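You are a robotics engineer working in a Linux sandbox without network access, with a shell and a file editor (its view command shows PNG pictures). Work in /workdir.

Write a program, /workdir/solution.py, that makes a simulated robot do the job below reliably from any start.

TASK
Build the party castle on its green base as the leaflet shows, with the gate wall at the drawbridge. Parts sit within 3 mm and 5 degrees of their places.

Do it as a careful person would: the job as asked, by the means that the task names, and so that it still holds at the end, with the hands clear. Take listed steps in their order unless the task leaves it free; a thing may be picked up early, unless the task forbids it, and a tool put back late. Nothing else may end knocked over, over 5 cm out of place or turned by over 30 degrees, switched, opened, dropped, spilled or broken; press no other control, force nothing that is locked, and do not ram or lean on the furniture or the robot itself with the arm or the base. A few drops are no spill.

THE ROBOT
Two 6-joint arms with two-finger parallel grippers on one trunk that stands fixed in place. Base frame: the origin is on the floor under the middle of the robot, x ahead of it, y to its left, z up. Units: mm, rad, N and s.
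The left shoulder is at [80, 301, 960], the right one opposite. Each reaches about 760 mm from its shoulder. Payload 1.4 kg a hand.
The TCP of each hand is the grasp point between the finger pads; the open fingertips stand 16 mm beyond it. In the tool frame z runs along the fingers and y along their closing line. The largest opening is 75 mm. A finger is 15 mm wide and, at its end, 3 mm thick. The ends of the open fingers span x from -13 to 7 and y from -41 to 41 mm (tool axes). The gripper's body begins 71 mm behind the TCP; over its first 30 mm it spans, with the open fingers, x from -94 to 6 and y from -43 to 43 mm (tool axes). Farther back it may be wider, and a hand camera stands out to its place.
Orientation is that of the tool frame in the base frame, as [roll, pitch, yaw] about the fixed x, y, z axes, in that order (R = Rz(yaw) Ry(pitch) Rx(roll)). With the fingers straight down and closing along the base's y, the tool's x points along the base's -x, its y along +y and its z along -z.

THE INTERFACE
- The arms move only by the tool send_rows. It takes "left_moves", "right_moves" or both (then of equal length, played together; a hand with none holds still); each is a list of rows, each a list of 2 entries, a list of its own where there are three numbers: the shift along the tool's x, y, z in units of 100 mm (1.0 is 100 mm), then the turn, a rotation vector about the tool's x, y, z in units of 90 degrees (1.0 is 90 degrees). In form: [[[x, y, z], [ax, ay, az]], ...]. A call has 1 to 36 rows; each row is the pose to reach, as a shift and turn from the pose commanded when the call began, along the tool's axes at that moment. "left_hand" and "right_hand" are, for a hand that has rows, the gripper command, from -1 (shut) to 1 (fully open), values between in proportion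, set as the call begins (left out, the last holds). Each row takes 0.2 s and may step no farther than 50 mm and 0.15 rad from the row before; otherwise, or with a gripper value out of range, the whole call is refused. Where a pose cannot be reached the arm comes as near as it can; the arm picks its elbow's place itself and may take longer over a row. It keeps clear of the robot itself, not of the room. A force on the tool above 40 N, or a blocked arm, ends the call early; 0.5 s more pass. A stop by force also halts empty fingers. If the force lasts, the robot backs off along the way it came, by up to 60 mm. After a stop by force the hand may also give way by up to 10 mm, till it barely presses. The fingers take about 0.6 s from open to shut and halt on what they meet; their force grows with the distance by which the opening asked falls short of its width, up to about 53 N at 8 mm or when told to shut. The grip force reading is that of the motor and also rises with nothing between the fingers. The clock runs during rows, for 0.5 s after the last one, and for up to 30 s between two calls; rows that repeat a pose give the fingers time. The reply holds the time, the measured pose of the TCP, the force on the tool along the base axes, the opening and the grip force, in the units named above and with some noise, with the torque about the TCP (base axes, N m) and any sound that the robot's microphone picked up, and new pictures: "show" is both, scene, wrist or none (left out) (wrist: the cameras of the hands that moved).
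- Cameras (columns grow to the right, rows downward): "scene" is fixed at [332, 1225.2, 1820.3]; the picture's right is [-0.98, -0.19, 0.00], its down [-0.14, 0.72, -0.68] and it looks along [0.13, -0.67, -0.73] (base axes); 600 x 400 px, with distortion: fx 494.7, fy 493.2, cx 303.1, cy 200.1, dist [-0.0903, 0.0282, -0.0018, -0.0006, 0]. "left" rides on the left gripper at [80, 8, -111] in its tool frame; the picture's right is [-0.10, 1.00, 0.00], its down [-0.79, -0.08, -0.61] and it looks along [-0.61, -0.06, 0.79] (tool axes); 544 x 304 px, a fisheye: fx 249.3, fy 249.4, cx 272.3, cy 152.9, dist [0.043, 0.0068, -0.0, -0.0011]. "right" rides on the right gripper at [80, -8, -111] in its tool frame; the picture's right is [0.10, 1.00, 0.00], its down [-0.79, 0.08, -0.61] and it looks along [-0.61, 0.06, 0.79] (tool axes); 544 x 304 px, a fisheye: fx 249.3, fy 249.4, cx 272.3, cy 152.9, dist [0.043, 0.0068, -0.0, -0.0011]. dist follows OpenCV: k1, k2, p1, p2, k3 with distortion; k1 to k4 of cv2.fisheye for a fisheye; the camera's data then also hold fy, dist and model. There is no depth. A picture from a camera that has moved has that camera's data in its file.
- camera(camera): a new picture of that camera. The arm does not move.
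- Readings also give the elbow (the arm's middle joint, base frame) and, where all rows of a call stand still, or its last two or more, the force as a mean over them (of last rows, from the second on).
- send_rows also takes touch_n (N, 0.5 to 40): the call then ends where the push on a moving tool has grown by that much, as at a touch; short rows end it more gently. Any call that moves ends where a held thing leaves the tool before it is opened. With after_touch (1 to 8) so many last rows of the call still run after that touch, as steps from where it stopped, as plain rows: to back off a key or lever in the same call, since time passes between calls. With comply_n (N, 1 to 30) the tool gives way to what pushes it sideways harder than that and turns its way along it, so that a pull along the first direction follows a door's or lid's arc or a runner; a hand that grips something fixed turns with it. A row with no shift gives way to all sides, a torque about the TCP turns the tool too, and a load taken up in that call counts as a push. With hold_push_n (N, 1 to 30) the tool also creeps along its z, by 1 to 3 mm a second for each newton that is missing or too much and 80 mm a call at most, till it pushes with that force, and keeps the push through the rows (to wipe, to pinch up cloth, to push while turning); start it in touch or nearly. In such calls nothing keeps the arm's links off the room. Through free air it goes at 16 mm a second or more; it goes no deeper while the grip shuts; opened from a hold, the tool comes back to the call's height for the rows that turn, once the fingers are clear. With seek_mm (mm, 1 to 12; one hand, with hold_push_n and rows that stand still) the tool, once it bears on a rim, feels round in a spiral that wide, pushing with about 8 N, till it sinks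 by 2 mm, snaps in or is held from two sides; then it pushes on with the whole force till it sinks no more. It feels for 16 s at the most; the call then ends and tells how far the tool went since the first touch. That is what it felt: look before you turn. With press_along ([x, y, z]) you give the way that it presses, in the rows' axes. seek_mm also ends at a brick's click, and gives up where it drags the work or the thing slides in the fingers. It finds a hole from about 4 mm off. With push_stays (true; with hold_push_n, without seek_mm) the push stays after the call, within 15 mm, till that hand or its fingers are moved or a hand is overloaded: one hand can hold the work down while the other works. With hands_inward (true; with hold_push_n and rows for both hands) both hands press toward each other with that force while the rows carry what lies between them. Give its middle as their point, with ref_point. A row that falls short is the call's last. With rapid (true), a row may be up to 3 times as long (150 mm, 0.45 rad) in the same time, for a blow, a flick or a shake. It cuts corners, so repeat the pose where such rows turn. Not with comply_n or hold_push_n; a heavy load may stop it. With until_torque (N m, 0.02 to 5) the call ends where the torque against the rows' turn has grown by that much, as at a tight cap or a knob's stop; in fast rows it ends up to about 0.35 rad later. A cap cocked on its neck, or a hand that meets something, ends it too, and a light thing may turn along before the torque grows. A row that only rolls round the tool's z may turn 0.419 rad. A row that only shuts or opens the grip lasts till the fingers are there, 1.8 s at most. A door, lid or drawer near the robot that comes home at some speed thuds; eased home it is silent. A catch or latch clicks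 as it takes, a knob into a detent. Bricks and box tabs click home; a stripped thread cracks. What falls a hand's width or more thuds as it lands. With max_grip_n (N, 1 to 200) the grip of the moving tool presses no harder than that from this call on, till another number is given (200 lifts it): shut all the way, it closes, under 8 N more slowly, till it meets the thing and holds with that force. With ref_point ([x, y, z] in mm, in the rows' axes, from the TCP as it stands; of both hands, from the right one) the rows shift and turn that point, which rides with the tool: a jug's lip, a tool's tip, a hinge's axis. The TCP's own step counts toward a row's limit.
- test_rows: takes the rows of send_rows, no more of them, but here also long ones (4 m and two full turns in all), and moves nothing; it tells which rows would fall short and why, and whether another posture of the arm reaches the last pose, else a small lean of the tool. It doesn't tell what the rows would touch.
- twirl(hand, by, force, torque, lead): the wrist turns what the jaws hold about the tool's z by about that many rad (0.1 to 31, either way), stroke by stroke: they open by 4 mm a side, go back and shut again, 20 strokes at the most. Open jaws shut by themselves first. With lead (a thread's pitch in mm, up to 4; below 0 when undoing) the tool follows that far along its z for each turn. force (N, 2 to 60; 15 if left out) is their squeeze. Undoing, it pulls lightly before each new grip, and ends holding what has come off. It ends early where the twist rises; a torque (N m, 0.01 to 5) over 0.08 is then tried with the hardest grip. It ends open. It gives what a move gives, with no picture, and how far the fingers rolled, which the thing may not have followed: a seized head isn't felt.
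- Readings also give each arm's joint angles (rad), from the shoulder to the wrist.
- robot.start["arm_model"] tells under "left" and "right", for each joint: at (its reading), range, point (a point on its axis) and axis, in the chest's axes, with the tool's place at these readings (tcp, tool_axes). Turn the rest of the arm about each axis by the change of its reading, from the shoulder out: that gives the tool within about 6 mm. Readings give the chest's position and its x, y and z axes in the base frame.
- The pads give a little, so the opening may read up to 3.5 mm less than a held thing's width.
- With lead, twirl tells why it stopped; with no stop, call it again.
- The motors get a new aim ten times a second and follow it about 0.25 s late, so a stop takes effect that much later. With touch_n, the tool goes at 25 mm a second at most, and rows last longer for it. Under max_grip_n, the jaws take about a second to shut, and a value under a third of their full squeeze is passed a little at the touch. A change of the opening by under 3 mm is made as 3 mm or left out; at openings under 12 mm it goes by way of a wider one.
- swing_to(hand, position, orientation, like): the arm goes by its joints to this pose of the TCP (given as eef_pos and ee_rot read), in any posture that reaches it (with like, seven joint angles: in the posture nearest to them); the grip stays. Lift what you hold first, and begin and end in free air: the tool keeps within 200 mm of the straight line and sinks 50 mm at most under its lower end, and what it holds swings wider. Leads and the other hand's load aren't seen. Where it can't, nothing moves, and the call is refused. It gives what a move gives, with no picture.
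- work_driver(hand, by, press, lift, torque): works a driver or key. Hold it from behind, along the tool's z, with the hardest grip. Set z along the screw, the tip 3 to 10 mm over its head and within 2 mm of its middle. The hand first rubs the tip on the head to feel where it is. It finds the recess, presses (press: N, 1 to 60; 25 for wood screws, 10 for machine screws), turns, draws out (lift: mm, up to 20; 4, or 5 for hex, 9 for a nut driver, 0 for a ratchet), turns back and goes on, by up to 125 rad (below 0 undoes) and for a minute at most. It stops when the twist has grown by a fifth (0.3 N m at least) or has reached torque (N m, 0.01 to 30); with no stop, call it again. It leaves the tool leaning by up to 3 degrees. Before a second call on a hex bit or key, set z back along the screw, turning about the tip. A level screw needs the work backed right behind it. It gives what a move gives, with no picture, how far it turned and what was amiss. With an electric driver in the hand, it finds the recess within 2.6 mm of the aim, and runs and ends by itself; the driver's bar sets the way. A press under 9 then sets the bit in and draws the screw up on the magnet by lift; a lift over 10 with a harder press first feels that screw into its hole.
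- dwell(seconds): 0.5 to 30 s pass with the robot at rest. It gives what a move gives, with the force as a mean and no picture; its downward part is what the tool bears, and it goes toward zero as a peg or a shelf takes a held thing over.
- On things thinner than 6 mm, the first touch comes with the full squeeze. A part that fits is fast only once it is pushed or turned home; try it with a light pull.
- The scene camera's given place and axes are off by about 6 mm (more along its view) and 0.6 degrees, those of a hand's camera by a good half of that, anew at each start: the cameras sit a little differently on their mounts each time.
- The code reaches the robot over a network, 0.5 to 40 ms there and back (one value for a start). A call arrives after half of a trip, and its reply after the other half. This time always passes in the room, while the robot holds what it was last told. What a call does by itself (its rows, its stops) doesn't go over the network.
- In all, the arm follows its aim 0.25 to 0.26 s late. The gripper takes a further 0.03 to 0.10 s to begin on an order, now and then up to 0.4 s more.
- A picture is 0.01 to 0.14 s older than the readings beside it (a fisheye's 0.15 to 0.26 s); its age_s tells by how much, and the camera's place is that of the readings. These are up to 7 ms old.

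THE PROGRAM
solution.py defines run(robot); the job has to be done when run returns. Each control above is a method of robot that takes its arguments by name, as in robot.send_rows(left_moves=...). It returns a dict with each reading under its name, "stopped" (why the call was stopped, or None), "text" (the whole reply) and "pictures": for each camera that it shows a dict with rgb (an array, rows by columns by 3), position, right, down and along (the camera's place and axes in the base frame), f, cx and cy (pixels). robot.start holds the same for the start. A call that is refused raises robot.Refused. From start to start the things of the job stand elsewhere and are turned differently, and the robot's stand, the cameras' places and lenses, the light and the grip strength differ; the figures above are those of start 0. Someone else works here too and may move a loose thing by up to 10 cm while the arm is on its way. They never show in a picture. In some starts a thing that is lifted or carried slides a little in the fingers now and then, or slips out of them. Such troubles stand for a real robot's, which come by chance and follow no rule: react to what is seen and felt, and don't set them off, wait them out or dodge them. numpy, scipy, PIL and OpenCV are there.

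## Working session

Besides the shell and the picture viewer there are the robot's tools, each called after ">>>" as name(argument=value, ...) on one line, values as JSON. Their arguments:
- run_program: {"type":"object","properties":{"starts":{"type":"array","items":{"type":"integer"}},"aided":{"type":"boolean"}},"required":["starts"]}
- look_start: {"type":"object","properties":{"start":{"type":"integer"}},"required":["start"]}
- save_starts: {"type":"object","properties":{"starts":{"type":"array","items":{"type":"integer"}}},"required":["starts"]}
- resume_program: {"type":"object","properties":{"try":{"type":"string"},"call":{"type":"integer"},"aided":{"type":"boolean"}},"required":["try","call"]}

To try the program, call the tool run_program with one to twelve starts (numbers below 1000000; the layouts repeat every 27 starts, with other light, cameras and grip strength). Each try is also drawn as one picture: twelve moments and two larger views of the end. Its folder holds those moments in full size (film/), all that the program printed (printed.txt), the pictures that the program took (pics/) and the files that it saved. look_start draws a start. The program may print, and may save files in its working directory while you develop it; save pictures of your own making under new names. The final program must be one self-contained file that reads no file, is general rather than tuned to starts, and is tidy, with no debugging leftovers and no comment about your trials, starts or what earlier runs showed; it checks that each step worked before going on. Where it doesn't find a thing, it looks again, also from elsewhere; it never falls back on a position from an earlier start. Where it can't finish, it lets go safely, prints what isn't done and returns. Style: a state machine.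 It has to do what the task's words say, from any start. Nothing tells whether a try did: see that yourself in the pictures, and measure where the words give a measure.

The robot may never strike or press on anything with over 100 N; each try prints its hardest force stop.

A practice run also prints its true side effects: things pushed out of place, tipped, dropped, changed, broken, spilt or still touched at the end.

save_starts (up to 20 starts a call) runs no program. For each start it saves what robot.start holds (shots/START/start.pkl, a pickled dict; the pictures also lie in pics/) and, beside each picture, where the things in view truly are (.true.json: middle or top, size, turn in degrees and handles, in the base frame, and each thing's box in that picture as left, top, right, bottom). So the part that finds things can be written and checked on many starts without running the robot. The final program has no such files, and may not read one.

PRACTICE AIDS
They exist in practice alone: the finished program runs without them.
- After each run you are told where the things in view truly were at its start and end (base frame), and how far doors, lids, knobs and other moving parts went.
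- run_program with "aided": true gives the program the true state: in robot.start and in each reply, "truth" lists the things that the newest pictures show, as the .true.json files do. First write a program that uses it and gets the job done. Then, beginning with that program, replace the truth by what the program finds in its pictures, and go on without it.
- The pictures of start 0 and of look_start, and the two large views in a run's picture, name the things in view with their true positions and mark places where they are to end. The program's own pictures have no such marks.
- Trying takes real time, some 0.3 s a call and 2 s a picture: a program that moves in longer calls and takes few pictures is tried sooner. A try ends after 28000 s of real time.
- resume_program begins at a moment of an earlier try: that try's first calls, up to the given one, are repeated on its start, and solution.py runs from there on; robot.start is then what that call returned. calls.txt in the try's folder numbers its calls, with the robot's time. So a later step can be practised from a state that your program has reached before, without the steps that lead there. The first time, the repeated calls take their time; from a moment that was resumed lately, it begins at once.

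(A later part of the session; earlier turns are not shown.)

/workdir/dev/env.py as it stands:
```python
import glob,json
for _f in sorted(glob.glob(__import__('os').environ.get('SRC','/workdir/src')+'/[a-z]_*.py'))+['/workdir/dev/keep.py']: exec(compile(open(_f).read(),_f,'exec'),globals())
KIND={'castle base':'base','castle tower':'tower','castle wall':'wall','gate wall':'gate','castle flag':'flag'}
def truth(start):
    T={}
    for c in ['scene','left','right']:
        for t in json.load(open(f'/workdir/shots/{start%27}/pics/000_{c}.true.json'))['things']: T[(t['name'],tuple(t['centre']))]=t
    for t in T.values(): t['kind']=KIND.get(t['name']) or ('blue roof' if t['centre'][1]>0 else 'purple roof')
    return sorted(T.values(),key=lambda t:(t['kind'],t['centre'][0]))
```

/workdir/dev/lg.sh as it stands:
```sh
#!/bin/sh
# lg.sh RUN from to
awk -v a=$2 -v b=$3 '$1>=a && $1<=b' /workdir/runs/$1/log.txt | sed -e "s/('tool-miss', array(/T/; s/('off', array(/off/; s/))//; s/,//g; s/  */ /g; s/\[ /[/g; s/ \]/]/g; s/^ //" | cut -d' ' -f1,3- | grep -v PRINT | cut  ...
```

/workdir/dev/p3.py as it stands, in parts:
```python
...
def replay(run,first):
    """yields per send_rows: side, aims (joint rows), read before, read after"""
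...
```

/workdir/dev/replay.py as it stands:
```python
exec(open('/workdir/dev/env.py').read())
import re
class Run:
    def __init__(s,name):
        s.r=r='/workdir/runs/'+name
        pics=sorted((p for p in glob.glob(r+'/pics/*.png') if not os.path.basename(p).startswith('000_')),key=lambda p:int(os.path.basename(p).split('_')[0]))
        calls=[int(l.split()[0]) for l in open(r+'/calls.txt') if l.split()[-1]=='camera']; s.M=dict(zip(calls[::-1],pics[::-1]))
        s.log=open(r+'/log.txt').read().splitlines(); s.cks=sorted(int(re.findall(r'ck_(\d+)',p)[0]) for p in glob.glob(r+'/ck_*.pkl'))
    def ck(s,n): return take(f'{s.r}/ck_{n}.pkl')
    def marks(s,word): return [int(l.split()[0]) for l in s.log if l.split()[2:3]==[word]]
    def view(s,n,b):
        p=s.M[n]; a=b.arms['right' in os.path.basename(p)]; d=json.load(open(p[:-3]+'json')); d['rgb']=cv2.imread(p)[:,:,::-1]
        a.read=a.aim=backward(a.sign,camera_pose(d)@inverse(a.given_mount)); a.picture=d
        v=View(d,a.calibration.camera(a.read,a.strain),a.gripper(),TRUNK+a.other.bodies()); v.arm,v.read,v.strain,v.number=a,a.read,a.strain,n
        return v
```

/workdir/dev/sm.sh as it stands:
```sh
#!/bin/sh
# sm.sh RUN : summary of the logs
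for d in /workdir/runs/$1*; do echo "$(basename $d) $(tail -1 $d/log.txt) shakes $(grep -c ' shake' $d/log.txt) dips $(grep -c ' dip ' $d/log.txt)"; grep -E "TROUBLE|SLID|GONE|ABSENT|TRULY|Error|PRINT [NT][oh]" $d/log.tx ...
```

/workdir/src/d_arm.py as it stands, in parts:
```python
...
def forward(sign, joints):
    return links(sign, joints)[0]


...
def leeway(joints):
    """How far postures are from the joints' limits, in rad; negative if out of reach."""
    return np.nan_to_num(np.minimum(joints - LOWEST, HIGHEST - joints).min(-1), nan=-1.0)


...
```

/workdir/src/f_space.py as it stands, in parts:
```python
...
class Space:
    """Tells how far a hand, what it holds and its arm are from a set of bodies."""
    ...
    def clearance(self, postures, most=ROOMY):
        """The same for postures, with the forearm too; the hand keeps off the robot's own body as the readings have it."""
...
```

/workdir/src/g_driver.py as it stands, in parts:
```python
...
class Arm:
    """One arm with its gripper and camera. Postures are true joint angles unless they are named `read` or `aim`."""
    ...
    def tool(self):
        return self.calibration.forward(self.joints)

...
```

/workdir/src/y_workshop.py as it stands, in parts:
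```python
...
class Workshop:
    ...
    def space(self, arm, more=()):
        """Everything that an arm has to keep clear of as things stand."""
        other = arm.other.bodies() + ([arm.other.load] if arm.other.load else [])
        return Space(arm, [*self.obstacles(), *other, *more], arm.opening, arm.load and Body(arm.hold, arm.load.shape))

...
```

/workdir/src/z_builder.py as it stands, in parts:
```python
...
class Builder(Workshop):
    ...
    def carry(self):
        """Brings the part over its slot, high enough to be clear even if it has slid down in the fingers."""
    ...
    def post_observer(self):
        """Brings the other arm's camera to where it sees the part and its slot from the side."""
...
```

>>> run_program(starts=[173,181,152,156,160,189,192,193,196,197,201,194], aided=true)

```text
start 173: the program ran to its end; ended at 1447 s after 921 calls; force stops 0; side effects: none; picture: runs/039_start173/film.png
truly, at the start (base frame, mm): castle base middle [451.0, 47.0, 739.0], turned 78.0 degrees; castle tower middle [378.0, 547.0, 785.0], turned -123.0 degrees; castle wall middle [502.0, -186.0, 770.0], turned -85.0 degrees; tower roof middle [679.0, 384.0, 757.0], turned 59.0 degrees; castle flag middle [387.0, 263.0, 769.0], turned -90.0 degrees; castle tower middle [481.0, 400.0, 794.0], turned 89.0 degrees; castle wall middle [378.0, -197.0, 770.0], turned -85.0 degrees; tower roof middle [342.0, -303.0, 766.0], turned -172.0 degrees; castle flag middle [449.0, 263.0, 769.0], turned -90.0 degrees; castle tower middle [527.0, 569.0, 785.0], turned -13.0 degrees; castle wall middle [564.0, -180.0, 770.0], turned -85.0 degrees; tower roof middle [346.0, -421.0, 757.0], turned -168.0 degrees; castle flag middle [511.0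, 263.0, 769.0], turned -90.0 degrees; castle tower middle [678.0, 501.0, 785.0], turned -35.0 degrees; gate wall middle [440.0, -191.0, 778.0], turned -85.0 degrees; tower roof middle [323.0, 387.0, 763.0], turned -131.0 degrees
truly, at the end (base frame, mm): castle base middle [451.0, 47.0, 739.0], turned 78.0 degrees; castle tower middle [529.0, 101.0, 795.0], turned 168.0 degrees; castle wall middle [431.0, -21.0, 779.0], turned 168.0 degrees; tower roof middle [529.0, 102.0, 867.0], turned -13.0 degrees; castle flag middle [532.0, 118.0, 904.0], turned 77.0 degrees; castle tower middle [499.0, -36.0, 795.0], turned 78.0 degrees; castle wall middle [460.0, 116.0, 779.0], turned -12.0 degrees; tower roof middle [499.0, -36.0, 867.0], turned 121.0 degrees; castle flag middle [396.0, 148.0, 904.0], turned 77.0 degrees; castle tower middle [363.0, -5.0, 795.0], turned -102.0 degrees; castle wall middle [377.0, 62.0, 779.0], turned -102.0 degrees; tower roof middle [392.0, 132.0, 867.0], turned -22.0 degrees; castle flag middle [366.0, 11.0, 904.0], turned 77.0 degrees; castle tower middle [393.0, 131.0, 795.0], turned -103.0 degrees; gate wall middle [514.0, 33.0, 787.0], turned -102.0 degrees; tower roof middle [362.0, -5.0, 867.0], turned 130.0 degrees
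16 placed

start 181: the program ran to its end; ended at 1417 s after 901 calls; force stops 0; side effects: none; picture: runs/039_start181/film.png
truly, at the start (base frame, mm): castle base middle [452.0, 17.0, 739.0], turned 82.0 degrees; castle tower middle [484.0, 552.0, 785.0], turned -136.0 degrees; castle wall middle [501.0, -212.0, 770.0], turned -87.0 degrees; tower roof middle [646.0, 542.0, 757.0], turned 89.0 degrees; castle flag middle [387.0, 263.0, 769.0], turned -90.0 degrees; castle tower middle [462.0, 357.0, 794.0], turned -149.0 degrees; castle wall middle [377.0, -218.0, 770.0], turned -87.0 degrees; tower roof middle [336.0, -328.0, 766.0], turned 29.0 degrees; castle flag middle [449.0, 263.0, 769.0], turned -90.0 degrees; castle tower middle [397.0, 562.0, 785.0], turned 140.0 degrees; castle wall middle [563.0, -209.0, 770.0], turned -87.0 degrees; tower roof middle [524.0, -414.0, 763.0], turned 131.0 degrees; castle flag middle [511.0, 263.0, 769.0], turned -90.0 degrees; castle tower middle [612.0, 372.0, 794.0], turned 78.0 degrees; gate wall middle [439.0, -215.0, 778.0], turned -87.0 degrees; tower roof middle [325.0, 202.0, 757.0], turned 102.0 degrees
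truly, at the end (base frame, mm): castle base middle [452.0, 17.0, 739.0], turned 82.0 degrees; castle tower middle [367.0, -41.0, 795.0], turned 82.0 degrees; castle wall middle [377.0, 28.0, 779.0], turned -98.0 degrees; tower roof middle [367.0, -41.0, 867.0], turned 83.0 degrees; castle flag middle [389.0, 114.0, 904.0], turned 84.0 degrees; castle tower middle [526.0, 77.0, 795.0], turned 171.0 degrees; castle wall middle [436.0, -51.0, 779.0], turned 172.0 degrees; tower roof middle [387.0, 97.0, 867.0], turned -175.0 degrees; castle flag middle [369.0, -24.0, 904.0], turned 81.0 degrees; castle tower middle [387.0, 97.0, 795.0], turned 82.0 degrees; castle wall middle [456.0, 87.0, 779.0], turned 172.0 degrees; tower roof middle [506.0, -62.0, 867.0], turned -180.0 degrees; castle flag middle [508.0, -45.0, 904.0], turned 81.0 degrees; castle tower middle [506.0, -61.0, 795.0], turned 82.0 degrees; gate wall middle [516.0, 7.0, 787.0], turned -99.0 degrees; tower roof middle [526.0, 76.0, 867.0], turned 82.0 degrees
16 placed

start 152: the program ran to its end; ended at 1507 s after 972 calls; force stops 0; side effects: none; picture: runs/039_start152/film.png
truly, at the start (base frame, mm): castle base middle [502.0, 129.0, 739.0], turned -92.0 degrees; castle tower middle [585.0, 666.0, 752.0], turned -9.0 degrees; castle wall middle [558.0, -118.0, 770.0], turned -73.0 degrees; tower roof middle [421.0, 568.0, 766.0], turned 63.0 degrees; castle flag middle [432.0, 346.0, 769.0], turned -91.0 degrees; castle tower middle [600.0, 454.0, 794.0], turned -50.0 degrees; castle wall middle [439.0, -153.0, 770.0], turned -73.0 degrees; tower roof middle [416.0, -238.0, 766.0], turned -165.0 degrees; castle flag middle [494.0, 345.0, 769.0], turned -91.0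 degrees; castle tower middle [726.0, 571.0, 785.0], turned -1.0 degrees; castle wall middle [617.0, -100.0, 770.0], turned -73.0 degrees; tower roof middle [607.0, -283.0, 766.0], turned 8.0 degrees; castle flag middle [556.0, 344.0, 769.0], turned -91.0 degrees; castle tower middle [658.0, 631.0, 785.0], turned 75.0 degrees; gate wall middle [498.0, -135.0, 778.0], turned -73.0 degrees; tower roof middle [389.0, 452.0, 766.0], turned 94.0 degrees
truly, at the end (base frame, mm): castle base middle [502.0, 129.0, 739.0], turned -92.0 degrees; castle tower middle [579.0, 196.0, 795.0], turned -92.0 degrees; castle wall middle [577.0, 127.0, 779.0], turned -92.0 degrees; tower roof middle [579.0, 196.0, 867.0], turned -32.0 degrees; castle flag middle [438.0, 184.0, 904.0], turned -94.0 degrees; castle tower middle [574.0, 55.0, 795.0], turned -92.0 degrees; castle wall middle [508.0, 199.0, 779.0], turned -2.0 degrees; tower roof middle [439.0, 201.0, 867.0], turned -180.0 degrees; castle flag middle [573.0, 38.0, 904.0], turned -93.0 degrees; castle tower middle [434.0, 61.0, 795.0], turned -2.0 degrees; castle wall middle [503.0, 59.0, 779.0], turned 178.0 degrees; tower roof middle [574.0, 55.0, 867.0], turned -64.0 degrees; castle flag middle [578.0, 179.0, 904.0], turned -94.0 degrees; castle tower middle [440.0, 201.0, 795.0], turned 88.0 degrees; gate wall middle [436.0, 132.0, 787.0], turned -92.0 degrees; tower roof middle [433.0, 61.0, 867.0], turned -101.0 degrees
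16 placed

start 156: the program ran to its end; ended at 1933 s after 1222 calls; force stops 0; side effects: castle tower2 is still touched; picture: runs/039_start156/film.png
truly, at the start (base frame, mm): castle base middle [450.0, 100.0, 739.0], turned -90.0 degrees; castle tower middle [404.0, 633.0, 752.0], turned 0.0 degrees; castle wall middle [461.0, -155.0, 770.0], turned -90.0 degrees; tower roof middle [297.0, 604.0, 757.0], turned -94.0 degrees; castle flag middle [337.0, 313.0, 769.0], turned -90.0 degrees; castle tower middle [353.0, 443.0, 794.0], turned 10.0 degrees; castle wall middle [337.0, -155.0, 770.0], turned -90.0 degrees; tower roof middle [342.0, -266.0, 766.0], turned 118.0 degrees; castle flag middle [399.0, 313.0, 769.0], turned -90.0 degrees; castle tower middle [565.0, 451.0, 794.0], turned 64.0 degrees; castle wall middle [523.0, -155.0, 770.0], turned -90.0 degrees; tower roof middle [595.0, -356.0, 761.0], turned 0.0 degrees; castle flag middle [461.0, 313.0, 769.0], turned -90.0 degrees; castle tower middle [592.0, 609.0, 785.0], turned -57.0 degrees; gate wall middle [399.0, -155.0, 778.0], turned -90.0 degrees; tower roof middle [289.0, 218.0, 757.0], turned 106.0 degrees
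truly, at the end (base frame, mm): castle base middle [451.0, 107.0, 739.0], turned -91.0 degrees; castle tower middle [398.0, 101.0, 770.0], turned -165.0 degrees; castle wall middle [401.0, 463.0, 742.0], turned -2.0 degrees; tower roof middle [297.0, 604.0, 757.0], turned -94.0 degrees; castle flag middle [337.0, 313.0, 769.0], turned -90.0 degrees; castle tower middle [387.0, 178.0, 795.0], turned -91.0 degrees; castle wall middle [456.0, 177.0, 779.0], turned -2.0 degrees; tower roof middle [342.0, -266.0, 766.0], turned 118.0 degrees; castle flag middle [399.0, 313.0, 769.0], turned -90.0 degrees; castle tower middle [392.0, 51.0, 848.0], turned -92.0 degrees; tower roof middle [595.0, -356.0, 761.0], turned 0.0 degrees; castle flag middle [461.0, 312.0, 769.0], turned -90.0 degrees; castle tower middle [527.0, 176.0, 795.0], turned 179.0 degrees; gate wall middle [399.0, -155.0, 778.0], turned -90.0 degrees; tower roof middle [289.0, 218.0, 757.0], turned 106.0 degrees; castle flag middle [523.0, 312.0, 769.0], turned -90.0 degrees
3 placed

start 160: the program ran to its end; ended at 1512 s after 955 calls; force stops 0; side effects: none; picture: runs/039_start160/film.png
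truly, at the start (base frame, mm): castle base middle [505.0, 53.0, 739.0], turned -104.0 degrees; castle tower middle [483.0, 582.0, 785.0], turned -138.0 degrees; castle wall middle [548.0, -190.0, 770.0], turned -90.0 degrees; tower roof middle [367.0, 460.0, 762.0], turned -102.0 degrees; castle flag middle [437.0, 263.0, 769.0], turned -90.0 degrees; castle tower middle [535.0, 365.0, 794.0], turned -94.0 degrees; castle wall middle [424.0, -189.0, 770.0], turned -90.0 degrees; tower roof middle [433.0, -320.0, 766.0], turned -70.0 degrees; castle flag middle [499.0, 263.0, 769.0], turned -90.0 degrees; castle tower middle [716.0, 561.0, 752.0], turned 149.0 degrees; castle wall middle [610.0, -191.0, 770.0], turned -90.0 degrees; tower roof middle [596.0, -410.0, 757.0], turned -106.0 degrees; castle flag middle [561.0, 263.0, 769.0], turned -90.0 degrees; castle tower middle [659.0, 361.0, 794.0], turned -6.0 degrees; gate wall middle [486.0, -190.0, 778.0], turned -90.0 degrees; tower roof middle [449.0, 444.0, 766.0], turned -2.0 degrees
truly, at the end (base frame, mm): castle base middle [505.0, 53.0, 739.0], turned -104.0 degrees; castle tower middle [594.0, 103.0, 795.0], turned 166.0 degrees; castle wall middle [493.0, -16.0, 779.0], turned 167.0 degrees; tower roof middle [594.0, 104.0, 867.0], turned -134.0 degrees; castle flag middle [558.0, -49.0, 904.0], turned -102.0 degrees; castle tower middle [458.0, 136.0, 795.0], turned 166.0 degrees; castle wall middle [526.0, 120.0, 779.0], turned -14.0 degrees; tower roof middle [458.0, 137.0, 867.0], turned 4.0 degrees; castle flag middle [453.0, 121.0, 904.0], turned -105.0 degrees; castle tower middle [425.0, 0.0, 795.0], turned 77.0 degrees; castle wall middle [577.0, 36.0, 779.0], turned -103.0 degrees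; tower roof middle [562.0, -32.0, 867.0], turned -84.0 degrees; castle flag middle [422.0, -15.0, 904.0], turned -102.0 degrees; castle tower middle [561.0, -33.0, 795.0], turned -14.0 degrees; gate wall middle [442.0, 68.0, 787.0], turned -104.0 degrees; tower roof middle [425.0, 1.0, 867.0], turned -87.0 degrees
16 placed

start 189: the program ran to its end; ended at 1607 s after 1026 calls; force stops 0; side effects: none; picture: runs/039_start189/film.png
truly, at the start (base frame, mm): castle base middle [500.0, 100.0, 739.0], turned -90.0 degrees; castle tower middle [474.0, 573.0, 785.0], turned 91.0 degrees; castle wall middle [511.0, -155.0, 770.0], turned -90.0 degrees; tower roof middle [436.0, 648.0, 757.0], turned 170.0 degrees; castle flag middle [387.0, 313.0, 769.0], turned -90.0 degrees; castle tower middle [490.0, 486.0, 794.0], turned 140.0 degrees; castle wall middle [387.0, -155.0, 770.0], turned -90.0 degrees; tower roof middle [402.0, -300.0, 766.0], turned -147.0 degrees; castle flag middle [449.0, 313.0, 769.0], turned -90.0 degrees; castle tower middle [513.0, 633.0, 752.0], turned 13.0 degrees; castle wall middle [573.0, -155.0, 770.0], turned -90.0 degrees; tower roof middle [680.0, -348.0, 757.0], turned -140.0 degrees; castle flag middle [511.0, 313.0, 769.0], turned -90.0 degrees; castle tower middle [604.0, 404.0, 794.0], turned -18.0 degrees; gate wall middle [449.0, -155.0, 778.0], turned -90.0 degrees; tower roof middle [327.0, 205.0, 757.0], turned -148.0 degrees
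truly, at the end (base frame, mm): castle base middle [500.0, 100.0, 739.0], turned -90.0 degrees; castle tower middle [435.0, 30.0, 795.0], turned 0.0 degrees; castle wall middle [575.0, 101.0, 779.0], turned -90.0 degrees; tower roof middle [575.0, 170.0, 867.0], turned 173.0 degrees; castle flag middle [575.0, 13.0, 904.0], turned -88.0 degrees; castle tower middle [435.0, 170.0, 795.0], turned 0.0 degrees; castle wall middle [504.0, 170.0, 779.0], turned 0.0 degrees; tower roof middle [575.0, 30.0, 867.0], turned -160.0 degrees; castle flag middle [434.0, 153.0, 904.0], turned -92.0 degrees; castle tower middle [575.0, 170.0, 795.0], turned 179.0 degrees; castle wall middle [504.0, 30.0, 779.0], turned 180.0 degrees; tower roof middle [434.0, 170.0, 867.0], turned -59.0 degrees; castle flag middle [434.0, 14.0, 904.0], turned -92.0 degrees; castle tower middle [575.0, 30.0, 795.0], turned -89.0 degrees; gate wall middle [435.0, 101.0, 787.0], turned -90.0 degrees; tower roof middle [434.0, 31.0, 867.0], turned 150.0 degrees
16 placed

start 192: the program ran to its end; ended at 1522 s after 982 calls; force stops 0; side effects: none; picture: runs/039_start192/film.png
truly, at the start (base frame, mm): castle base middle [426.0, 105.0, 739.0], turned -8.0 degrees; castle tower middle [458.0, 508.0, 794.0], turned 86.0 degrees; castle wall middle [459.0, -173.0, 770.0], turned -93.0 degrees; tower roof middle [335.0, 500.0, 766.0], turned -90.0 degrees; castle flag middle [337.0, 313.0, 769.0], turned -90.0 degrees; castle tower middle [483.0, 413.0, 794.0], turned -44.0 degrees; castle wall middle [336.0, -168.0, 770.0], turned -93.0 degrees; tower roof middle [337.0, -278.0, 766.0], turned 167.0 degrees; castle flag middle [399.0, 313.0, 769.0], turned -90.0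 degrees; castle tower middle [569.0, 500.0, 794.0], turned -76.0 degrees; castle wall middle [521.0, -176.0, 770.0], turned -93.0 degrees; tower roof middle [434.0, -336.0, 766.0], turned -11.0 degrees; castle flag middle [461.0, 313.0, 769.0], turned -90.0 degrees; castle tower middle [369.0, 650.0, 785.0], turned 77.0 degrees; gate wall middle [398.0, -171.0, 778.0], turned -93.0 degrees; tower roof middle [274.0, 338.0, 763.0], turned 165.0 degrees
truly, at the end (base frame, mm): castle base middle [426.0, 105.0, 739.0], turned -8.0 degrees; castle tower middle [348.0, 49.0, 795.0], turned -8.0 degrees; castle wall middle [357.0, 119.0, 779.0], turned -97.0 degrees; tower roof middle [486.0, 31.0, 867.0], turned 171.0 degrees; castle flag middle [503.0, 29.0, 904.0], turned -6.0 degrees; castle tower middle [487.0, 31.0, 795.0], turned -98.0 degrees; castle wall middle [435.0, 179.0, 779.0], turned -8.0 degrees; tower roof middle [505.0, 169.0, 867.0], turned 174.0 degrees; castle flag middle [383.0, 186.0, 904.0], turned -9.0 degrees; castle tower middle [366.0, 188.0, 795.0], turned -98.0 degrees; castle wall middle [496.0, 100.0, 779.0], turned -98.0 degrees; tower roof middle [348.0, 50.0, 867.0], turned 10.0 degrees; castle flag middle [364.0, 47.0, 905.0], turned -9.0 degrees; castle tower middle [505.0, 169.0, 795.0], turned -8.0 degrees; gate wall middle [416.0, 40.0, 787.0], turned 173.0 degrees; tower roof middle [366.0, 188.0, 867.0], turned -97.0 degrees
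16 placed

start 193: the program ran to its end; ended at 1615 s after 1009 calls; force stops 0; side effects: none; picture: runs/039_start193/film.png
truly, at the start (base frame, mm): castle base middle [500.0, 50.0, 739.0], turned -90.0 degrees; castle tower middle [575.0, 619.0, 785.0], turned -45.0 degrees; castle wall middle [503.0, -216.0, 770.0], turned -93.0 degrees; tower roof middle [406.0, 455.0, 766.0], turned 14.0 degrees; castle flag middle [387.0, 263.0, 769.0], turned -90.0 degrees; castle tower middle [485.0, 365.0, 794.0], turned -94.0 degrees; castle wall middle [379.0, -208.0, 770.0], turned -93.0 degrees; tower roof middle [371.0, -309.0, 766.0], turned -118.0 degrees; castle flag middle [449.0, 263.0, 769.0], turned -90.0 degrees; castle tower middle [547.0, 536.0, 785.0], turned 173.0 degrees; castle wall middle [565.0, -219.0, 770.0], turned -93.0 degrees; tower roof middle [667.0, -401.0, 757.0], turned 125.0 degrees; castle flag middle [511.0, 263.0, 769.0], turned -90.0 degrees; castle tower middle [584.0, 356.0, 794.0], turned 78.0 degrees; gate wall middle [441.0, -212.0, 778.0], turned -93.0 degrees; tower roof middle [329.0, 357.0, 764.0], turned 171.0 degrees
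truly, at the end (base frame, mm): castle base middle [500.0, 50.0, 739.0], turned -90.0 degrees; castle tower middle [575.0, -20.0, 795.0], turned -90.0 degrees; castle wall middle [575.0, 50.0, 779.0], turned -90.0 degrees; tower roof middle [575.0, 119.0, 867.0], turned -60.0 degrees; castle flag middle [575.0, -38.0, 904.0], turned -90.0 degrees; castle tower middle [435.0, -20.0, 795.0], turned 90.0 degrees; castle wall middle [504.0, 120.0, 779.0], turned 0.0 degrees; tower roof middle [434.0, 120.0, 867.0], turned -43.0 degrees; castle flag middle [434.0, -38.0, 904.0], turned -89.0 degrees; castle tower middle [575.0, 120.0, 795.0], turned 180.0 degrees; castle wall middle [504.0, -20.0, 779.0], turned -180.0 degrees; tower roof middle [576.0, -21.0, 867.0], turned 110.0 degrees; castle flag middle [434.0, 103.0, 904.0], turned -90.0 degrees; castle tower middle [435.0, 120.0, 795.0], turned -1.0 degrees; gate wall middle [434.0, 50.0, 787.0], turned -90.0 degrees; tower roof middle [434.0, -21.0, 867.0], turned -155.0 degrees
16 placed

start 196: the program ran to its end; ended at 2486 s after 1613 calls; force stops 0; side effects: castle tower2 is still touched; picture: runs/039_start196/film.png
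truly, at the start (base frame, mm): castle base middle [489.0, 43.0, 739.0], turned -130.0 degrees; castle tower middle [569.0, 388.0, 794.0], turned -88.0 degrees; castle wall middle [522.0, -220.0, 770.0], turned -95.0 degrees; tower roof middle [590.0, 589.0, 757.0], turned -94.0 degrees; castle flag middle [387.0, 263.0, 769.0], turned -90.0 degrees; castle tower middle [485.0, 365.0, 794.0], turned -94.0 degrees; castle wall middle [399.0, -209.0, 770.0], turned -95.0 degrees; tower roof middle [420.0, -346.0, 766.0], turned -95.0 degrees; castle flag middle [449.0, 263.0, 769.0], turned -90.0 degrees; castle tower middle [456.0, 602.0, 785.0], turned 8.0 degrees; castle wall middle [584.0, -225.0, 770.0], turned -95.0 degrees; tower roof middle [530.0, -389.0, 766.0], turned -68.0 degrees; castle flag middle [511.0, 263.0, 769.0], turned -90.0 degrees; castle tower middle [678.0, 523.0, 785.0], turned -163.0 degrees; gate wall middle [461.0, -214.0, 778.0], turned -95.0 degrees; tower roof middle [325.0, 339.0, 763.0], turned -145.0 degrees
truly, at the end (base frame, mm): castle base middle [490.0, 44.0, 739.0], turned -130.0 degrees; castle tower middle [484.0, 139.0, 795.0], turned -130.0 degrees; castle wall middle [447.0, -31.0, 751.0], turned 159.0 degrees; tower roof middle [590.0, 589.0, 757.0], turned -94.0 degrees; castle flag middle [387.0, 263.0, 769.0], turned -90.0 degrees; castle tower middle [415.0, 85.0, 770.0], turned 106.0 degrees; castle wall middle [428.0, 434.0, 770.0], turned 1.0 degrees; tower roof middle [481.0, -279.0, 775.0], turned -112.0 degrees; castle flag middle [449.0, 263.0, 769.0], turned -90.0 degrees; castle tower middle [506.0, -53.0, 821.0], turned -131.0 degrees; castle wall middle [499.0, 48.0, 751.0], turned -143.0 degrees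; tower roof middle [582.0, -357.0, 757.0], turned -73.0 degrees; castle flag middle [511.0, 263.0, 769.0], turned -90.0 degrees; castle tower middle [553.0, 100.0, 770.0], turned 51.0 degrees; gate wall middle [529.0, -160.0, 795.0], turned -101.0 degrees; tower roof middle [325.0, 339.0, 763.0], turned -145.0 degrees
1 placed

start 197: the program ran to its end; ended at 1398 s after 879 calls; force stops 0; side effects: none; picture: runs/039_start197/film.png
truly, at the start (base frame, mm): castle base middle [394.0, 15.0, 739.0], turned -82.0 degrees; castle tower middle [577.0, 301.0, 752.0], turned 53.0 degrees; castle wall middle [410.0, -242.0, 770.0], turned -96.0 degrees; tower roof middle [429.0, 404.0, 766.0], turned 95.0 degrees; castle flag middle [287.0, 213.0, 769.0], turned -90.0 degrees; castle tower middle [360.0, 302.0, 794.0], turned -99.0 degrees; castle wall middle [287.0, -229.0, 770.0], turned -96.0 degrees; tower roof middle [219.0, -251.0, 762.0], turned -89.0 degrees; castle flag middle [349.0, 213.0, 769.0], turned -90.0 degrees; castle tower middle [310.0, 495.0, 785.0], turned 56.0 degrees; castle wall middle [472.0, -248.0, 770.0], turned -96.0 degrees; tower roof middle [456.0, -435.0, 766.0], turned 120.0 degrees; castle flag middle [411.0, 213.0, 769.0], turned -90.0 degrees; castle tower middle [544.0, 483.0, 785.0], turned 94.0 degrees; gate wall middle [348.0, -236.0, 778.0], turned -96.0 degrees; tower roof middle [285.0, 315.0, 766.0], turned -90.0 degrees
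truly, at the end (base frame, mm): castle base middle [394.0, 15.0, 739.0], turned -82.0 degrees; castle tower middle [458.0, 96.0, 795.0], turned 8.0 degrees; castle wall middle [408.0, -54.0, 779.0], turned -172.0 degrees; tower roof middle [457.0, 96.0, 867.0], turned -30.0 degrees; castle flag middle [321.0, 59.0, 904.0], turned -82.0 degrees; castle tower middle [319.0, 76.0, 795.0], turned 98.0 degrees; castle wall middle [468.0, 26.0, 779.0], turned -82.0 degrees; tower roof middle [478.0, -43.0, 867.0], turned -155.0 degrees; castle flag middle [480.0, -59.0, 904.0], turned -81.0 degrees; castle tower middle [339.0, -63.0, 795.0], turned -82.0 degrees; castle wall middle [388.0, 86.0, 779.0], turned -172.0 degrees; tower roof middle [319.0, 76.0, 867.0], turned 73.0 degrees; castle flag middle [342.0, -79.0, 904.0], turned -80.0 degrees; castle tower middle [478.0, -43.0, 795.0], turned 8.0 degrees; gate wall middle [329.0, 6.0, 787.0], turned -82.0 degrees; tower roof middle [339.0, -62.0, 867.0], turned 132.0 degrees
16 placed

start 201: the program ran to its end; ended at 1400 s after 875 calls; force stops 0; side effects: none; picture: runs/039_start201/film.png
truly, at the start (base frame, mm): castle base middle [365.0, 21.0, 739.0], turned 73.0 degrees; castle tower middle [401.0, 442.0, 794.0], turned -77.0 degrees; castle wall middle [403.0, -243.0, 770.0], turned -90.0 degrees; tower roof middle [398.0, 589.0, 757.0], turned 30.0 degrees; castle flag middle [287.0, 213.0, 769.0], turned -90.0 degrees; castle tower middle [422.0, 315.0, 794.0], turned -15.0 degrees; castle wall middle [279.0, -242.0, 770.0], turned -90.0 degrees; tower roof middle [245.0, -346.0, 766.0], turned -111.0 degrees; castle flag middle [349.0, 213.0, 769.0], turned -90.0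 degrees; castle tower middle [518.0, 520.0, 752.0], turned 155.0 degrees; castle wall middle [465.0, -243.0, 770.0], turned -90.0 degrees; tower roof middle [448.0, -481.0, 757.0], turned 36.0 degrees; castle flag middle [411.0, 213.0, 769.0], turned -90.0 degrees; castle tower middle [578.0, 388.0, 785.0], turned 113.0 degrees; gate wall middle [341.0, -243.0, 778.0], turned -90.0 degrees; tower roof middle [217.0, 366.0, 762.0], turned -107.0 degrees
truly, at the end (base frame, mm): castle base middle [365.0, 21.0, 739.0], turned 73.0 degrees; castle tower middle [447.0, 70.0, 795.0], turned 163.0 degrees; castle wall middle [292.0, 43.0, 779.0], turned -107.0 degrees; tower roof middle [272.0, -23.0, 867.0], turned -175.0 degrees; castle flag middle [451.0, 86.0, 904.0], turned 73.0 degrees; castle tower middle [407.0, -64.0, 795.0], turned 163.0 degrees; castle wall middle [380.0, 90.0, 779.0], turned 164.0 degrees; tower roof middle [407.0, -65.0, 867.0], turned 173.0 degrees; castle flag middle [317.0, 126.0, 904.0], turned 74.0 degrees; castle tower middle [273.0, -24.0, 795.0], turned -17.0 degrees; castle wall middle [339.0, -44.0, 779.0], turned 163.0 degrees; tower roof middle [313.0, 110.0, 867.0], turned 107.0 degrees; castle flag middle [411.0, -48.0, 904.0], turned 75.0 degrees; castle tower middle [313.0, 110.0, 795.0], turned -18.0 degrees; gate wall middle [427.0, 2.0, 787.0], turned -106.0 degrees; tower roof middle [446.0, 70.0, 867.0], turned -34.0 degrees
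16 placed

start 194: the program ran to its end; ended at 1566 s after 973 calls; force stops 0; side effects: none; picture: runs/039_start194/film.png
truly, at the start (base frame, mm): castle base middle [500.0, 50.0, 739.0], turned -90.0 degrees; castle tower middle [597.0, 359.0, 794.0], turned 127.0 degrees; castle wall middle [501.0, -186.0, 770.0], turned -78.0 degrees; tower roof middle [377.0, 525.0, 761.0], turned -91.0 degrees; castle flag middle [387.0, 263.0, 769.0], turned -90.0 degrees; castle tower middle [443.0, 357.0, 794.0], turned 7.0 degrees; castle wall middle [380.0, -212.0, 770.0], turned -78.0 degrees; tower roof middle [336.0, -333.0, 762.0], turned -35.0 degrees; castle flag middle [449.0, 263.0, 769.0], turned -90.0 degrees; castle tower middle [662.0, 504.0, 785.0], turned -7.0 degrees; castle wall middle [562.0, -172.0, 770.0], turned -78.0 degrees; tower roof middle [486.0, -365.0, 766.0], turned -103.0 degrees; castle flag middle [511.0, 263.0, 769.0], turned -90.0 degrees; castle tower middle [533.0, 598.0, 785.0], turned 107.0 degrees; gate wall middle [441.0, -199.0, 778.0], turned -78.0 degrees; tower roof middle [343.0, 198.0, 757.0], turned -172.0 degrees
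truly, at the end (base frame, mm): castle base middle [500.0, 50.0, 739.0], turned -90.0 degrees; castle tower middle [575.0, 120.0, 795.0], turned 90.0 degrees; castle wall middle [504.0, 120.0, 779.0], turned 180.0 degrees; tower roof middle [575.0, 120.0, 867.0], turned -166.0 degrees; castle flag middle [574.0, -37.0, 904.0], turned -90.0 degrees; castle tower middle [435.0, 120.0, 795.0], turned -90.0 degrees; castle wall middle [575.0, 51.0, 779.0], turned -90.0 degrees; tower roof middle [435.0, 121.0, 867.0], turned -54.0 degrees; castle flag middle [435.0, -36.0, 904.0], turned -90.0 degrees; castle tower middle [575.0, -20.0, 795.0], turned 0.0 degrees; castle wall middle [504.0, -20.0, 779.0], turned -180.0 degrees; tower roof middle [574.0, -20.0, 867.0], turned -139.0 degrees; castle flag middle [435.0, 103.0, 904.0], turned -90.0 degrees; castle tower middle [435.0, -20.0, 795.0], turned 90.0 degrees; gate wall middle [435.0, 51.0, 787.0], turned -90.0 degrees; tower roof middle [435.0, -19.0, 867.0], turned 58.0 degrees
16 placed
```

```bash
cd /workdir; dev/sm.sh 039 130 9
```

```text
039_start152  972   1507 END placed 16 troubles 0 cpu 140 shakes 46 dips 16
 269 442 SLID [0.7 4. 3. 0.2 1. 0.2] 122:126 43.9 true [ 6 -9 2] L91 Y6
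 453 713 TRULY MOVED tower roof [ 406. -242. 764.]
 455 713 SLID [ 3.5 0.7 -28.5 0.9 -0.6 -0.1] 30:31/123:130 5.5 true [ 0 -6 0] L0 Y-1
 523 808 TRULY MOVED tower roof [ 541. -276. 766.]
 785 1190 SLID [-0.4 -5.1 -2. 0.6 -0.3 -0.7] 36:45/80:98 4.1 true [ 1 -5 0] L0 Y-0
039_start156 1222   1933 END placed 3 troubles 9 cpu 161 shakes 159 dips 8
 261 423 SLID [-3.5 -0.8 5.8 0.8 2.4 -0.4] 177:199 44.2 true [-6 0 2] L90 Y-2
 403 640 TRULY MOVED castle tower [383. 82. 770.]
 403 640 TRULY MOVED castle tower [525. 83. 770.]
 403 640 TRULY MOVED castle wall [455. 42. 769.]
 405 640 ABSENT back right tower 32:90/19:154 [-0.1 0. -0.1 -0.2 -0.6 -0.5] true [ -4 55 -25] L90 Y0
 405 640 ABSENT front right tower 19:263/22:208 [-0.1 -0.1 0. 0.2 0. 0.7] true [ -7 55 -25] L90 Y-19
 405 640 ABSENT right wall 8:77/4:32 [-0. 0.7 -0.1 -0.3 0.1 2.1] true [ -5 13 -10] L90 Y-3
 405 640 TROUBLE the castle is not as it was
 419 678 ABSENT back right tower 16:211/33:242/23:198/27:182 [-0.1 -0.2 0.2 0.1 0.2 -0.3] true [ -5 55 -25] L90 Y0
039_start160  955   1512 END placed 16 troubles 0 cpu 134 shakes 52 dips 16
 260 441 SLID [ 4.1 3.5 -1.1 2.8 -3.3 -0.4] 37:48 43.7 true [-2 -3 0] L93 Y-42
 390 641 TRULY MOVED castle wall [ 604. -186. 770.]
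 390 641 TRULY MOVED tower roof [ 427. -314. 766.]
 390 641 TRULY MOVED gate wall [ 480. -184. 778.]
 392 641 SLID [ 4.6 -1.7 -3.4 -1.4 -5.6 -0.4] 32:36/105:109 5.4 true [-2 -2 0] L5 Y1
 449 720 SLID [ 1. 3.9 -3.1 3.7 -0.5 -0.3] 19:19/93:98 5.4 true [-3 -1 0] L4 Y1
 627 976 TRULY MOVED tower roof [ 522. -415. 757.]
039_start173  921   1447 END placed 16 troubles 0 cpu 145 shakes 44 dips 17
 685 1055 SLID [-1.6 -6.7 1.3 -5.2 1.5 -0.6] 45:54/49:56 4.0 true [-6 -5 -2] L5 Y-0
039_start181  901   1417 END placed 16 troubles 0 cpu 154 shakes 57 dips 16
 105 225 TRULY MOVED castle flag [573. 263. 769.]
 149 282 GONE [('flag', [517, 264, 771], 'true [-7 -1 -2] L3 Y-0')]
 156 299 GONE [('flag', [518, 267, 775], 'true [-8 -4 -7] L3 Y0')]
 724 1119 SLID [-0.5 -5.5 -0.9 -2.1 -0.1 -0.9] 57:59/66:84 4.0 true [-7 -1 -1] L1 Y1
039_start189 1026   1607 END placed 16 troubles 3 cpu 167 shakes 63 dips 17
 306 527 TRULY MOVED castle tower [588. 653. 752.]
 329 566 TROUBLE the fingers stop at 45.8 mm on the tower
 348 599 TROUBLE the fingers stop at 46.5 mm on the tower
 367 628 TROUBLE the fingers stop at 45.2 mm on the tower
 388 658 SLID [-2.1 3. 4.1 -0.2 2.2 0.7] 127:142 44.2 true [ 9 -2 4] L91 Y0
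 826 1306 SLID [-0.3 -8.3 -1.5 -4.4 0. -0.2] 36:46/76:85 4.0 true [11 0 -1] L4 Y-3
039_start192  982   1522 END placed 16 troubles 1 cpu 175 shakes 79 dips 18
 291 492 GONE [('wall', [330, -169, 771], 'true [ 5 1 -1] L0 Y-0')]
 479 768 TROUBLE the right wall doesn't go in
 766 1178 SLID [ 3.8 -0.5 -3.6 0.2 1.3 -0.2] 43:55/91:99 4.0 true [ -63 153 -190] L4 Y-82
 850 1295 SLID [ 5.1 -0.7 -2. -0. 0.1 0.1] 32:51/86:96 4.0 true [4 2 1] L1 Y4
039_start193 1009   1615 END placed 16 troubles 0 cpu 156 shakes 55 dips 16
 352 582 SLID [-3. -0.6 -4.6 -0.2 0.9 -0.3] 24:31/120:122 5.4 true [ 4 -8 0] L1 Y0
 430 685 SLID [-0.2 -0.6 -6.4 -0.1 0.1 0.1] 44:45/126:134 5.4 true [ 6 -7 0] L0 Y-1
 547 848 TRULY MOVED tower roof [454. 399. 766.]
039_start194  973   1566 END placed 16 troubles 2 cpu 144 shakes 55 dips 16
 170 325 SLID [-0.2 0.4 -5.2 -0.4 0.1 -0.1] 207:229/208:253 43.8 true [-5 3 0] L1 Y0
 536 843 TROUBLE stopped in row 6 (right hand): the held thing left the tool; the commanded pose is now the measured one
 544 858 TRULY MOVED tower roof [ 492. -369. 766.]
 576 917 TROUBLE stopped in row 6 (right hand): the held thing left the tool; the commanded pose is now the measured one
039_start196 1613   2486 END placed 1 troubles 9 cpu 205 shakes 156 dips 18
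 264 443 SLID [-2.2 1.5 -5.9 0.4 0.6 -0.5] 222:226/140:142 43.8 true [ 1 -2 0] L2 Y-0
 309 516 SLID [-1.1 0.8 -5.7 -0.8 -1. -0. ] 42:47/119:124 5.5 true [ 1 -1 -1] L1 Y-0
 394 642 TRULY MOVED castle tower [414. 55. 796.]
 394 642 TRULY MOVED castle tower [500. 14. 783.]
 394 642 TRULY MOVED castle tower [551. 98. 770.]
 394 642 TRULY MOVED castle wall [456. -8. 779.]
 394 642 TRULY MOVED castle wall [508. 40. 761.]
 394 642 TRULY MOVED tower roof [ 466. -254. 772.]
 394 642 TRULY MOVED tower roof [ 573. -294. 767.]
039_start197  879   1398 END placed 16 troubles 0 cpu 152 shakes 48 dips 16
 265 449 TRULY MOVED castle tower [357. 339. 761.]
039_start201  875   1400 END placed 16 troubles 0 cpu 163 shakes 49 dips 17
 653 1036 SLID [-1. -4.1 2.8 -3.9 0.8 0.7] 38:42/51:55 4.2 true [ 28 223 -191] L4 Y-163
```

```bash
cd /workdir && dev/lg.sh 039_start156 368 405 170; echo; dev/lg.sh 039_start196 362 396 170
```

```text
369 castle base 61:75/55:75 [-0.2 -0. -0.] part 39:44/120:126 cam 0.4 1.6 true [-5 2 0] L2 Y-0
369 miss [-0.95 -0.8 0.41 -0.11 -0.07] h 14.2 hold [1.2 -0.1 -3. -0.1 0.1 -0.4]
370 shake [4]
372 castle base 63:76/55:75 [0. -0. 0.] part 39:42/122:126 cam 0.7 1.6 true [-4 2 0] L2 Y-0
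372 miss [0.06 0.14 0.65 -0.1 -0.01] h 15.3 hold [1.2 -0. -3.3 -0.2 0.2 -0.4]
373 dip F [-0.5 -0.6 1.9]
375 castle base 57:73/56:75 [0.2 -0.3 0.1] part 42:42/107:118 cam 0.8 1.5 off [-0.9 -0.1 86.9 0.1 0.3 -0.2] true [-5 2 0] L0 Y-0
375 PUSH_HOME
378 castle base 23:24/30:50 [0.3 0. 0.2] part 3:3/51:58 cam 0.6 1.8 off [-0.2 0.6 0. 0.3 0. -0.3] true [-5 2 0] L0 Y1
379 grip 24.0 -> 24.4 F [-1.4 -1.1 1.9]
380 CHECK_PLACE
382 castle base 58:68/30:49 [-0.2 -0.5 -0.1] part 32:32/77:83 cam 0.8 1.9 off [0.2 1.1 0.4 0.3 -0.5 0.6] true [-5 2 0] L0 Y-1
382 CHOOSE
382 -> back wall [466 -156 770] left pinch [14. 0. 49.] tilt 38 in part 38 skew 4 open 38.0 rest None cpu 3
382 APPROACH
387 GRASP
387 confirm wall True [-0.3 1.3 -0.4 0. 0.1 -0.] 63:63 T[9.7 79.2 144.5 8.4 -3.9 11.5] true [-6 0 0] L0 Y0
389 confirm wall True [-1.6 -0.5 1.1 -0.1 0.3 -0.1] 63:63/49:49 T[-1. 19.5 50.8 0.6 -0.5 0.] true [-4 0 -1] L0 Y0
391 confirm wall True [0.7 0.4 -1.8 0.2 -0.2 0.1] 63:63/49:49/44:46 T[-2.3 5.9 23.9 -0.3 -0. 0.1] true [-5 0 1] L0 Y0
393 confirm wall True [-0.1 -0.2 0.3 -0.1 -0.2 -0.1] 63:63/49:49/44:46/35:35 T[-0.7 -1.4 3.3 -0.1 -0.2 0.1] true [-5 0 1] L0 Y0
396 trim F [1.5 -0.8 3.6]
397 grip 0 -> 5.7 F [1.9 -2.6 3.1]
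399 grip 0 -> 5.2 F [1.2 -2. -1.7]
399 CHOOSE
399 CARRY
400 POST_OBSERVER
403 TRULY MOVED castle tower [383. 82. 770.]
403 TRULY MOVED castle tower [525. 83. 770.]
403 TRULY MOVED castle wall [455. 42. 769.]
403 LINE_UP
405 ABSENT back right tower 32:90/19:154 [-0.1 0. -0.1 -0.2 -0.6 -0.5] true [-4 55 -25] L90 Y0
405 ABSENT front right tower 19:263/22:208 [-0.1 -0.1 0. 0.2 0. 0.7] true [-7 55 -25] L90 Y-19
405 ABSENT right wall 8:77/4:32 [-0. 0.7 -0.1 -0.3 0.1 2.1] true [-5 13 -10] L90 Y-3
405 TROUBLE the castle is not as it was
405 RECOVER

363 castle base 90:109/30:34 [-0.1 0. -0.] part 29:32/109:116 cam 0.8 1.5 off [-1. -0.5 87.8 -0.2 1. 179.9] true [1 -2 -1] L1 Y-0
363 PUSH_HOME
366 castle base 20:25/6:13 [0.2 0.1 0.2] part 0:0/39:40 cam 1.1 1.0 off [0.2 0.5 14.9 -0. 0.1 179.7] true [1 -2 0] L0 Y-0
367 grip 24.0 -> 24.4 F [2.3 0.1 2.]
368 CHECK_PLACE
370 castle base 72:88/7:13 [-0.3 -0.3 -0.2] part 23:24/55:56 cam 1.3 1.9 off [0.7 1.8 -0.4 1.3 -0.3 2.1] true [1 -2 1] L0 Y-2
370 CHOOSE
370 -> left wall [397 -207 770] left pinch [0. 0. 49.] tilt 31 in part 30 skew 8 open 38.0 rest None cpu 2
370 APPROACH
375 GRASP
375 confirm wall True [1.2 -0.7 0. 0.1 0.1 -0.] 90:90 T[15.5 66.7 143.8 0.4 -0.5 7.6] true [0 -1 0] L0 Y-0
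377 confirm wall True [-0.9 4.4 1.3 0.1 0.2 -0.1] 89:89/159:169 T[-1.4 8.8 54.5 -0.3 -0.5 0.1] true [1 -5 -1] L0 Y0
379 confirm wall True [0. -3. 1. -0.4 -0.2 -0.] 90:90/157:168/157:165 T[-0.6 9. 21.4 0.2 0.1 0.3] true [1 -3 -2] L0 Y0
381 confirm wall True [0.3 -0.1 -1.2 0.2 -0. 0.2] 90:90/160:170/155:165/54:61 T[-0.2 -1.5 6. -0.4 -0.2 -0.2] true [0 -3 -1] L0 Y-0
387 trim F [3.8 -5.4 -2.5]
388 grip 0 -> 5.8 F [0.2 -0.4 0.3]
390 grip 0 -> 5.5 F [2.5 -2.9 -5.4]
390 CHOOSE
390 CARRY
391 POST_OBSERVER
394 TRULY MOVED castle tower [414. 55. 796.]
394 TRULY MOVED castle tower [500. 14. 783.]
394 TRULY MOVED castle tower [551. 98. 770.]
394 TRULY MOVED castle wall [456. -8. 779.]
394 TRULY MOVED castle wall [508. 40. 761.]
394 TRULY MOVED tower roof [466. -254. 772.]
394 TRULY MOVED tower roof [573. -294. 767.]
394 TRULY MOVED gate wall [517. -126. 824.]
394 LINE_UP
396 ABSENT None 10:41/0:66 true [2 -3 0] L0 Y-1
396 ABSENT back left tower 10:91/25:273 [0.1 0.6 0.1 -0.4 0.1 -2.4] true [-39 44 -25] L90 Y6
396 ABSENT back right tower 28:228/15:270 [0. -0.2 0.1 0.3 0. 0.3] true [-1 70 -12] L88 Y-8
396 ABSENT right wall 11:65/0:42 [-0. -0. 0. 0.1 0.1 0.9] true [9 3 0] L40 Y-12
396 ABSENT back wall 2:84/2:69 [-0. 0. -0. 0.1 -0.1 -0.6] true [-37 41 -18] L90 Y-15
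396 TROUBLE the castle is not as it was
396 RECOVER
```

```bash
cd /workdir && grep -E "^ *(39[7-9]|40[0-3]) " runs/039_start156/calls.txt; cat dev/fake.py | head -40; cat > dev/t75.py <<'E'
exec(open('/workdir/dev/replay.py').read())
for r,n in eval(sys.argv[1]):
    R=Run(r); b=R.ck(n); print(r,n)
    class Done(Exception): pass
    f0=route
    def route(space,start,goal,chance):
        t=time.time(); f=f0(space,start,goal,chance); a=space.arm
        print(a.side,'route',bool(f),round(time.time()-t,1),'start',start,'goal',goal)
        if f:
            for q,c in list(zip(*f))[::3]:
                cs=[(round(Space.clearance(type('S',(Space,),{'__init__':lambda s:s.__dict__.update(space.__dict__,bodies=[o])})(),[q],44)[0]),getattr(o,'kind','')) for o in space.bodies]
                print('  ',q,np.int32(a.calibration.forward(q)[:3,3]),'lee %.2f'%a.calibration.leeway(q),round(c),min(cs))
        return f
    def send(a,aims,*x,**k):
        a.aim=a.read=aims[-1]
        if a.load: a.load.pose=a.tool@a.hold
    Arm.send=send; Arm.synchronise=lambda a:0; Arm.look=lambda a:None
    b.carry(); b.post_observer(); route=f0
E
python3 dev/t75.py "[('039_start156',399)]" | cut -c1-150
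```

```text
397 627.7 s send_rows
398 629.7 s send_rows
399 630.8 s send_rows
400 634.4 s send_rows
401 636.2 s send_rows
402 640.5 s send_rows
403 640.5 s camera
# kinematic stand-in for the robot, to check code paths offline
class Fake:
    class Refused(Exception): pass
    def __init__(s,start):
        s.start=pickle.load(open(f'/workdir/shots/{start}/start.pkl','rb')); s.r=dict(s.start,stopped=None,text=''); s.T={h:frame(s.start[h+'_eef_pos'],Rotation.from_euler('xyz',s.start[h+'_ee_rot']).as_matrix()) for h in SIDES}
        s.m={h:inverse(s.T[h])@camera_pose(s.start['pictures'][h]) for h in SIDES}; s.t=0
    def reply(s):
        for h in SIDES: s.r[h+'_eef_pos']=s.T[h][:3,3]; s.r[h+'_ee_rot']=Rotation.from_matrix(s.T[h][:3,:3]).as_euler('xyz')
        s.r['clock']=s.t; return dict(s.r,pictures={})
    def swing_to(s,**k): return s.reply()
    def send_rows(s,**k):
        for h in SIDES:
            if h+'_moves' in k:
                a,b=k[h+'_moves'][-1]; s.T[h]=s.T[h]@frame(np.array(a)*100,rotation(np.array(b)*math.pi/2)); s.t+=.5+.2*len(k[h+'_moves'])
        return s.reply()
    def camera(s,camera):
        P=s.T[camera]@s.m[camera]; return dict(pictures={camera:dict(s.start['pictures'][camera],position=P[:3,3],right=P[:3,0],down=P[:3,1],along=P[:3,2])})
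039_start156 399
left route True 0.0 start [ 0.8   1.18  0.69  0.74  1.16 -0.67] goal [ 0.3   0.86  0.86  1.21  0.95 -1.21]
   [ 0.8   1.18  0.69  0.74  1.16 -0.67] [ 462 -162  822] lee 0.25 21 (21, '')
   [ 0.8   1.12  0.68  0.78  1.16 -0.67] [ 463 -164  863] lee 0.23 38 (38, 'tower')
   [ 0.8   1.05  0.66  0.82  1.16 -0.67] [ 462 -164  904] lee 0.21 44 (44, '')
   [ 0.8   0.98  0.64  0.86  1.16 -0.67] [ 459 -162  945] lee 0.20 44 (44, '')
   [ 0.75  0.95  0.66  0.91  1.14 -0.73] [ 472 -135  953] lee 0.21 44 (44, '')
   [ 0.68  0.94  0.69  0.96  1.11 -0.81] [491 -97 946] lee 0.25 44 (44, '')
   [ 0.6   0.92  0.73  1.01  1.08 -0.89] [506 -58 940] lee 0.28 44 (44, '')
   [ 0.53  0.91  0.76  1.06  1.04 -0.97] [517 -20 935] lee 0.31 34 (34, 'tower')
   [ 0.45  0.89  0.8   1.11  1.01 -1.05] [524  17 931] lee 0.35 30 (30, 'tower')
   [ 0.38  0.88  0.83  1.16  0.98 -1.13] [529  54 928] lee 0.36 26 (26, 'tower')
   [ 0.3   0.86  0.86  1.21  0.95 -1.21] [530  90 926] lee 0.31 26 (26, 'tower')
right route True 0.0 start [-0.44 -0.16  1.78  1.4   1.57 -0.04] goal [0.87 0.38 1.56 0.82 1.94 1.61]
   [-0.44 -0.16  1.78  1.4   1.57 -0.04] [ 240 -389 1025] lee 0.05 37 (37, '')
   [-0.37 -0.13  1.77  1.37  1.59  0.06] [ 257 -379 1022] lee 0.08 43 (43, '')
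   [-0.26 -0.08  1.75  1.32  1.62  0.19] [ 283 -360 1017] lee 0.13 44 (44, '')
   [-0.15 -0.04  1.73  1.28  1.65  0.33] [ 308 -337 1012] lee 0.18 44 (44, '')
   [-0.04  0.01  1.72  1.23  1.68  0.47] [ 331 -309 1006] lee 0.23 44 (44, '')
   [0.07 0.05 1.7  1.18 1.71 0.61] [ 352 -277  999] lee 0.28 44 (44, '')
   [0.18 0.1  1.68 1.13 1.74 0.74] [ 369 -242  993] lee 0.33 44 (44, '')
   [0.29 0.14 1.66 1.08 1.77 0.88] [ 382 -203  986] lee 0.37 44 (44, '')
   [0.4  0.19 1.64 1.03 1.81 1.02] [ 390 -160  979] lee 0.42 44 (44, '')
   [0.5  0.23 1.62 0.98 1.84 1.16] [ 394 -116  973] lee 0.47 44 (44, '')
   [0.61 0.28 1.6  0.94 1.87 1.29] [392 -70 966] lee 0.52 29 (44, '')
   [0.72 0.32 1.58 0.89 1.9  1.43] [384 -23 959] lee 0.57 38 (44, '')
   [0.83 0.36 1.57 0.84 1.93 1.57] [370  22 953] lee 0.45 44 (44, '')
```

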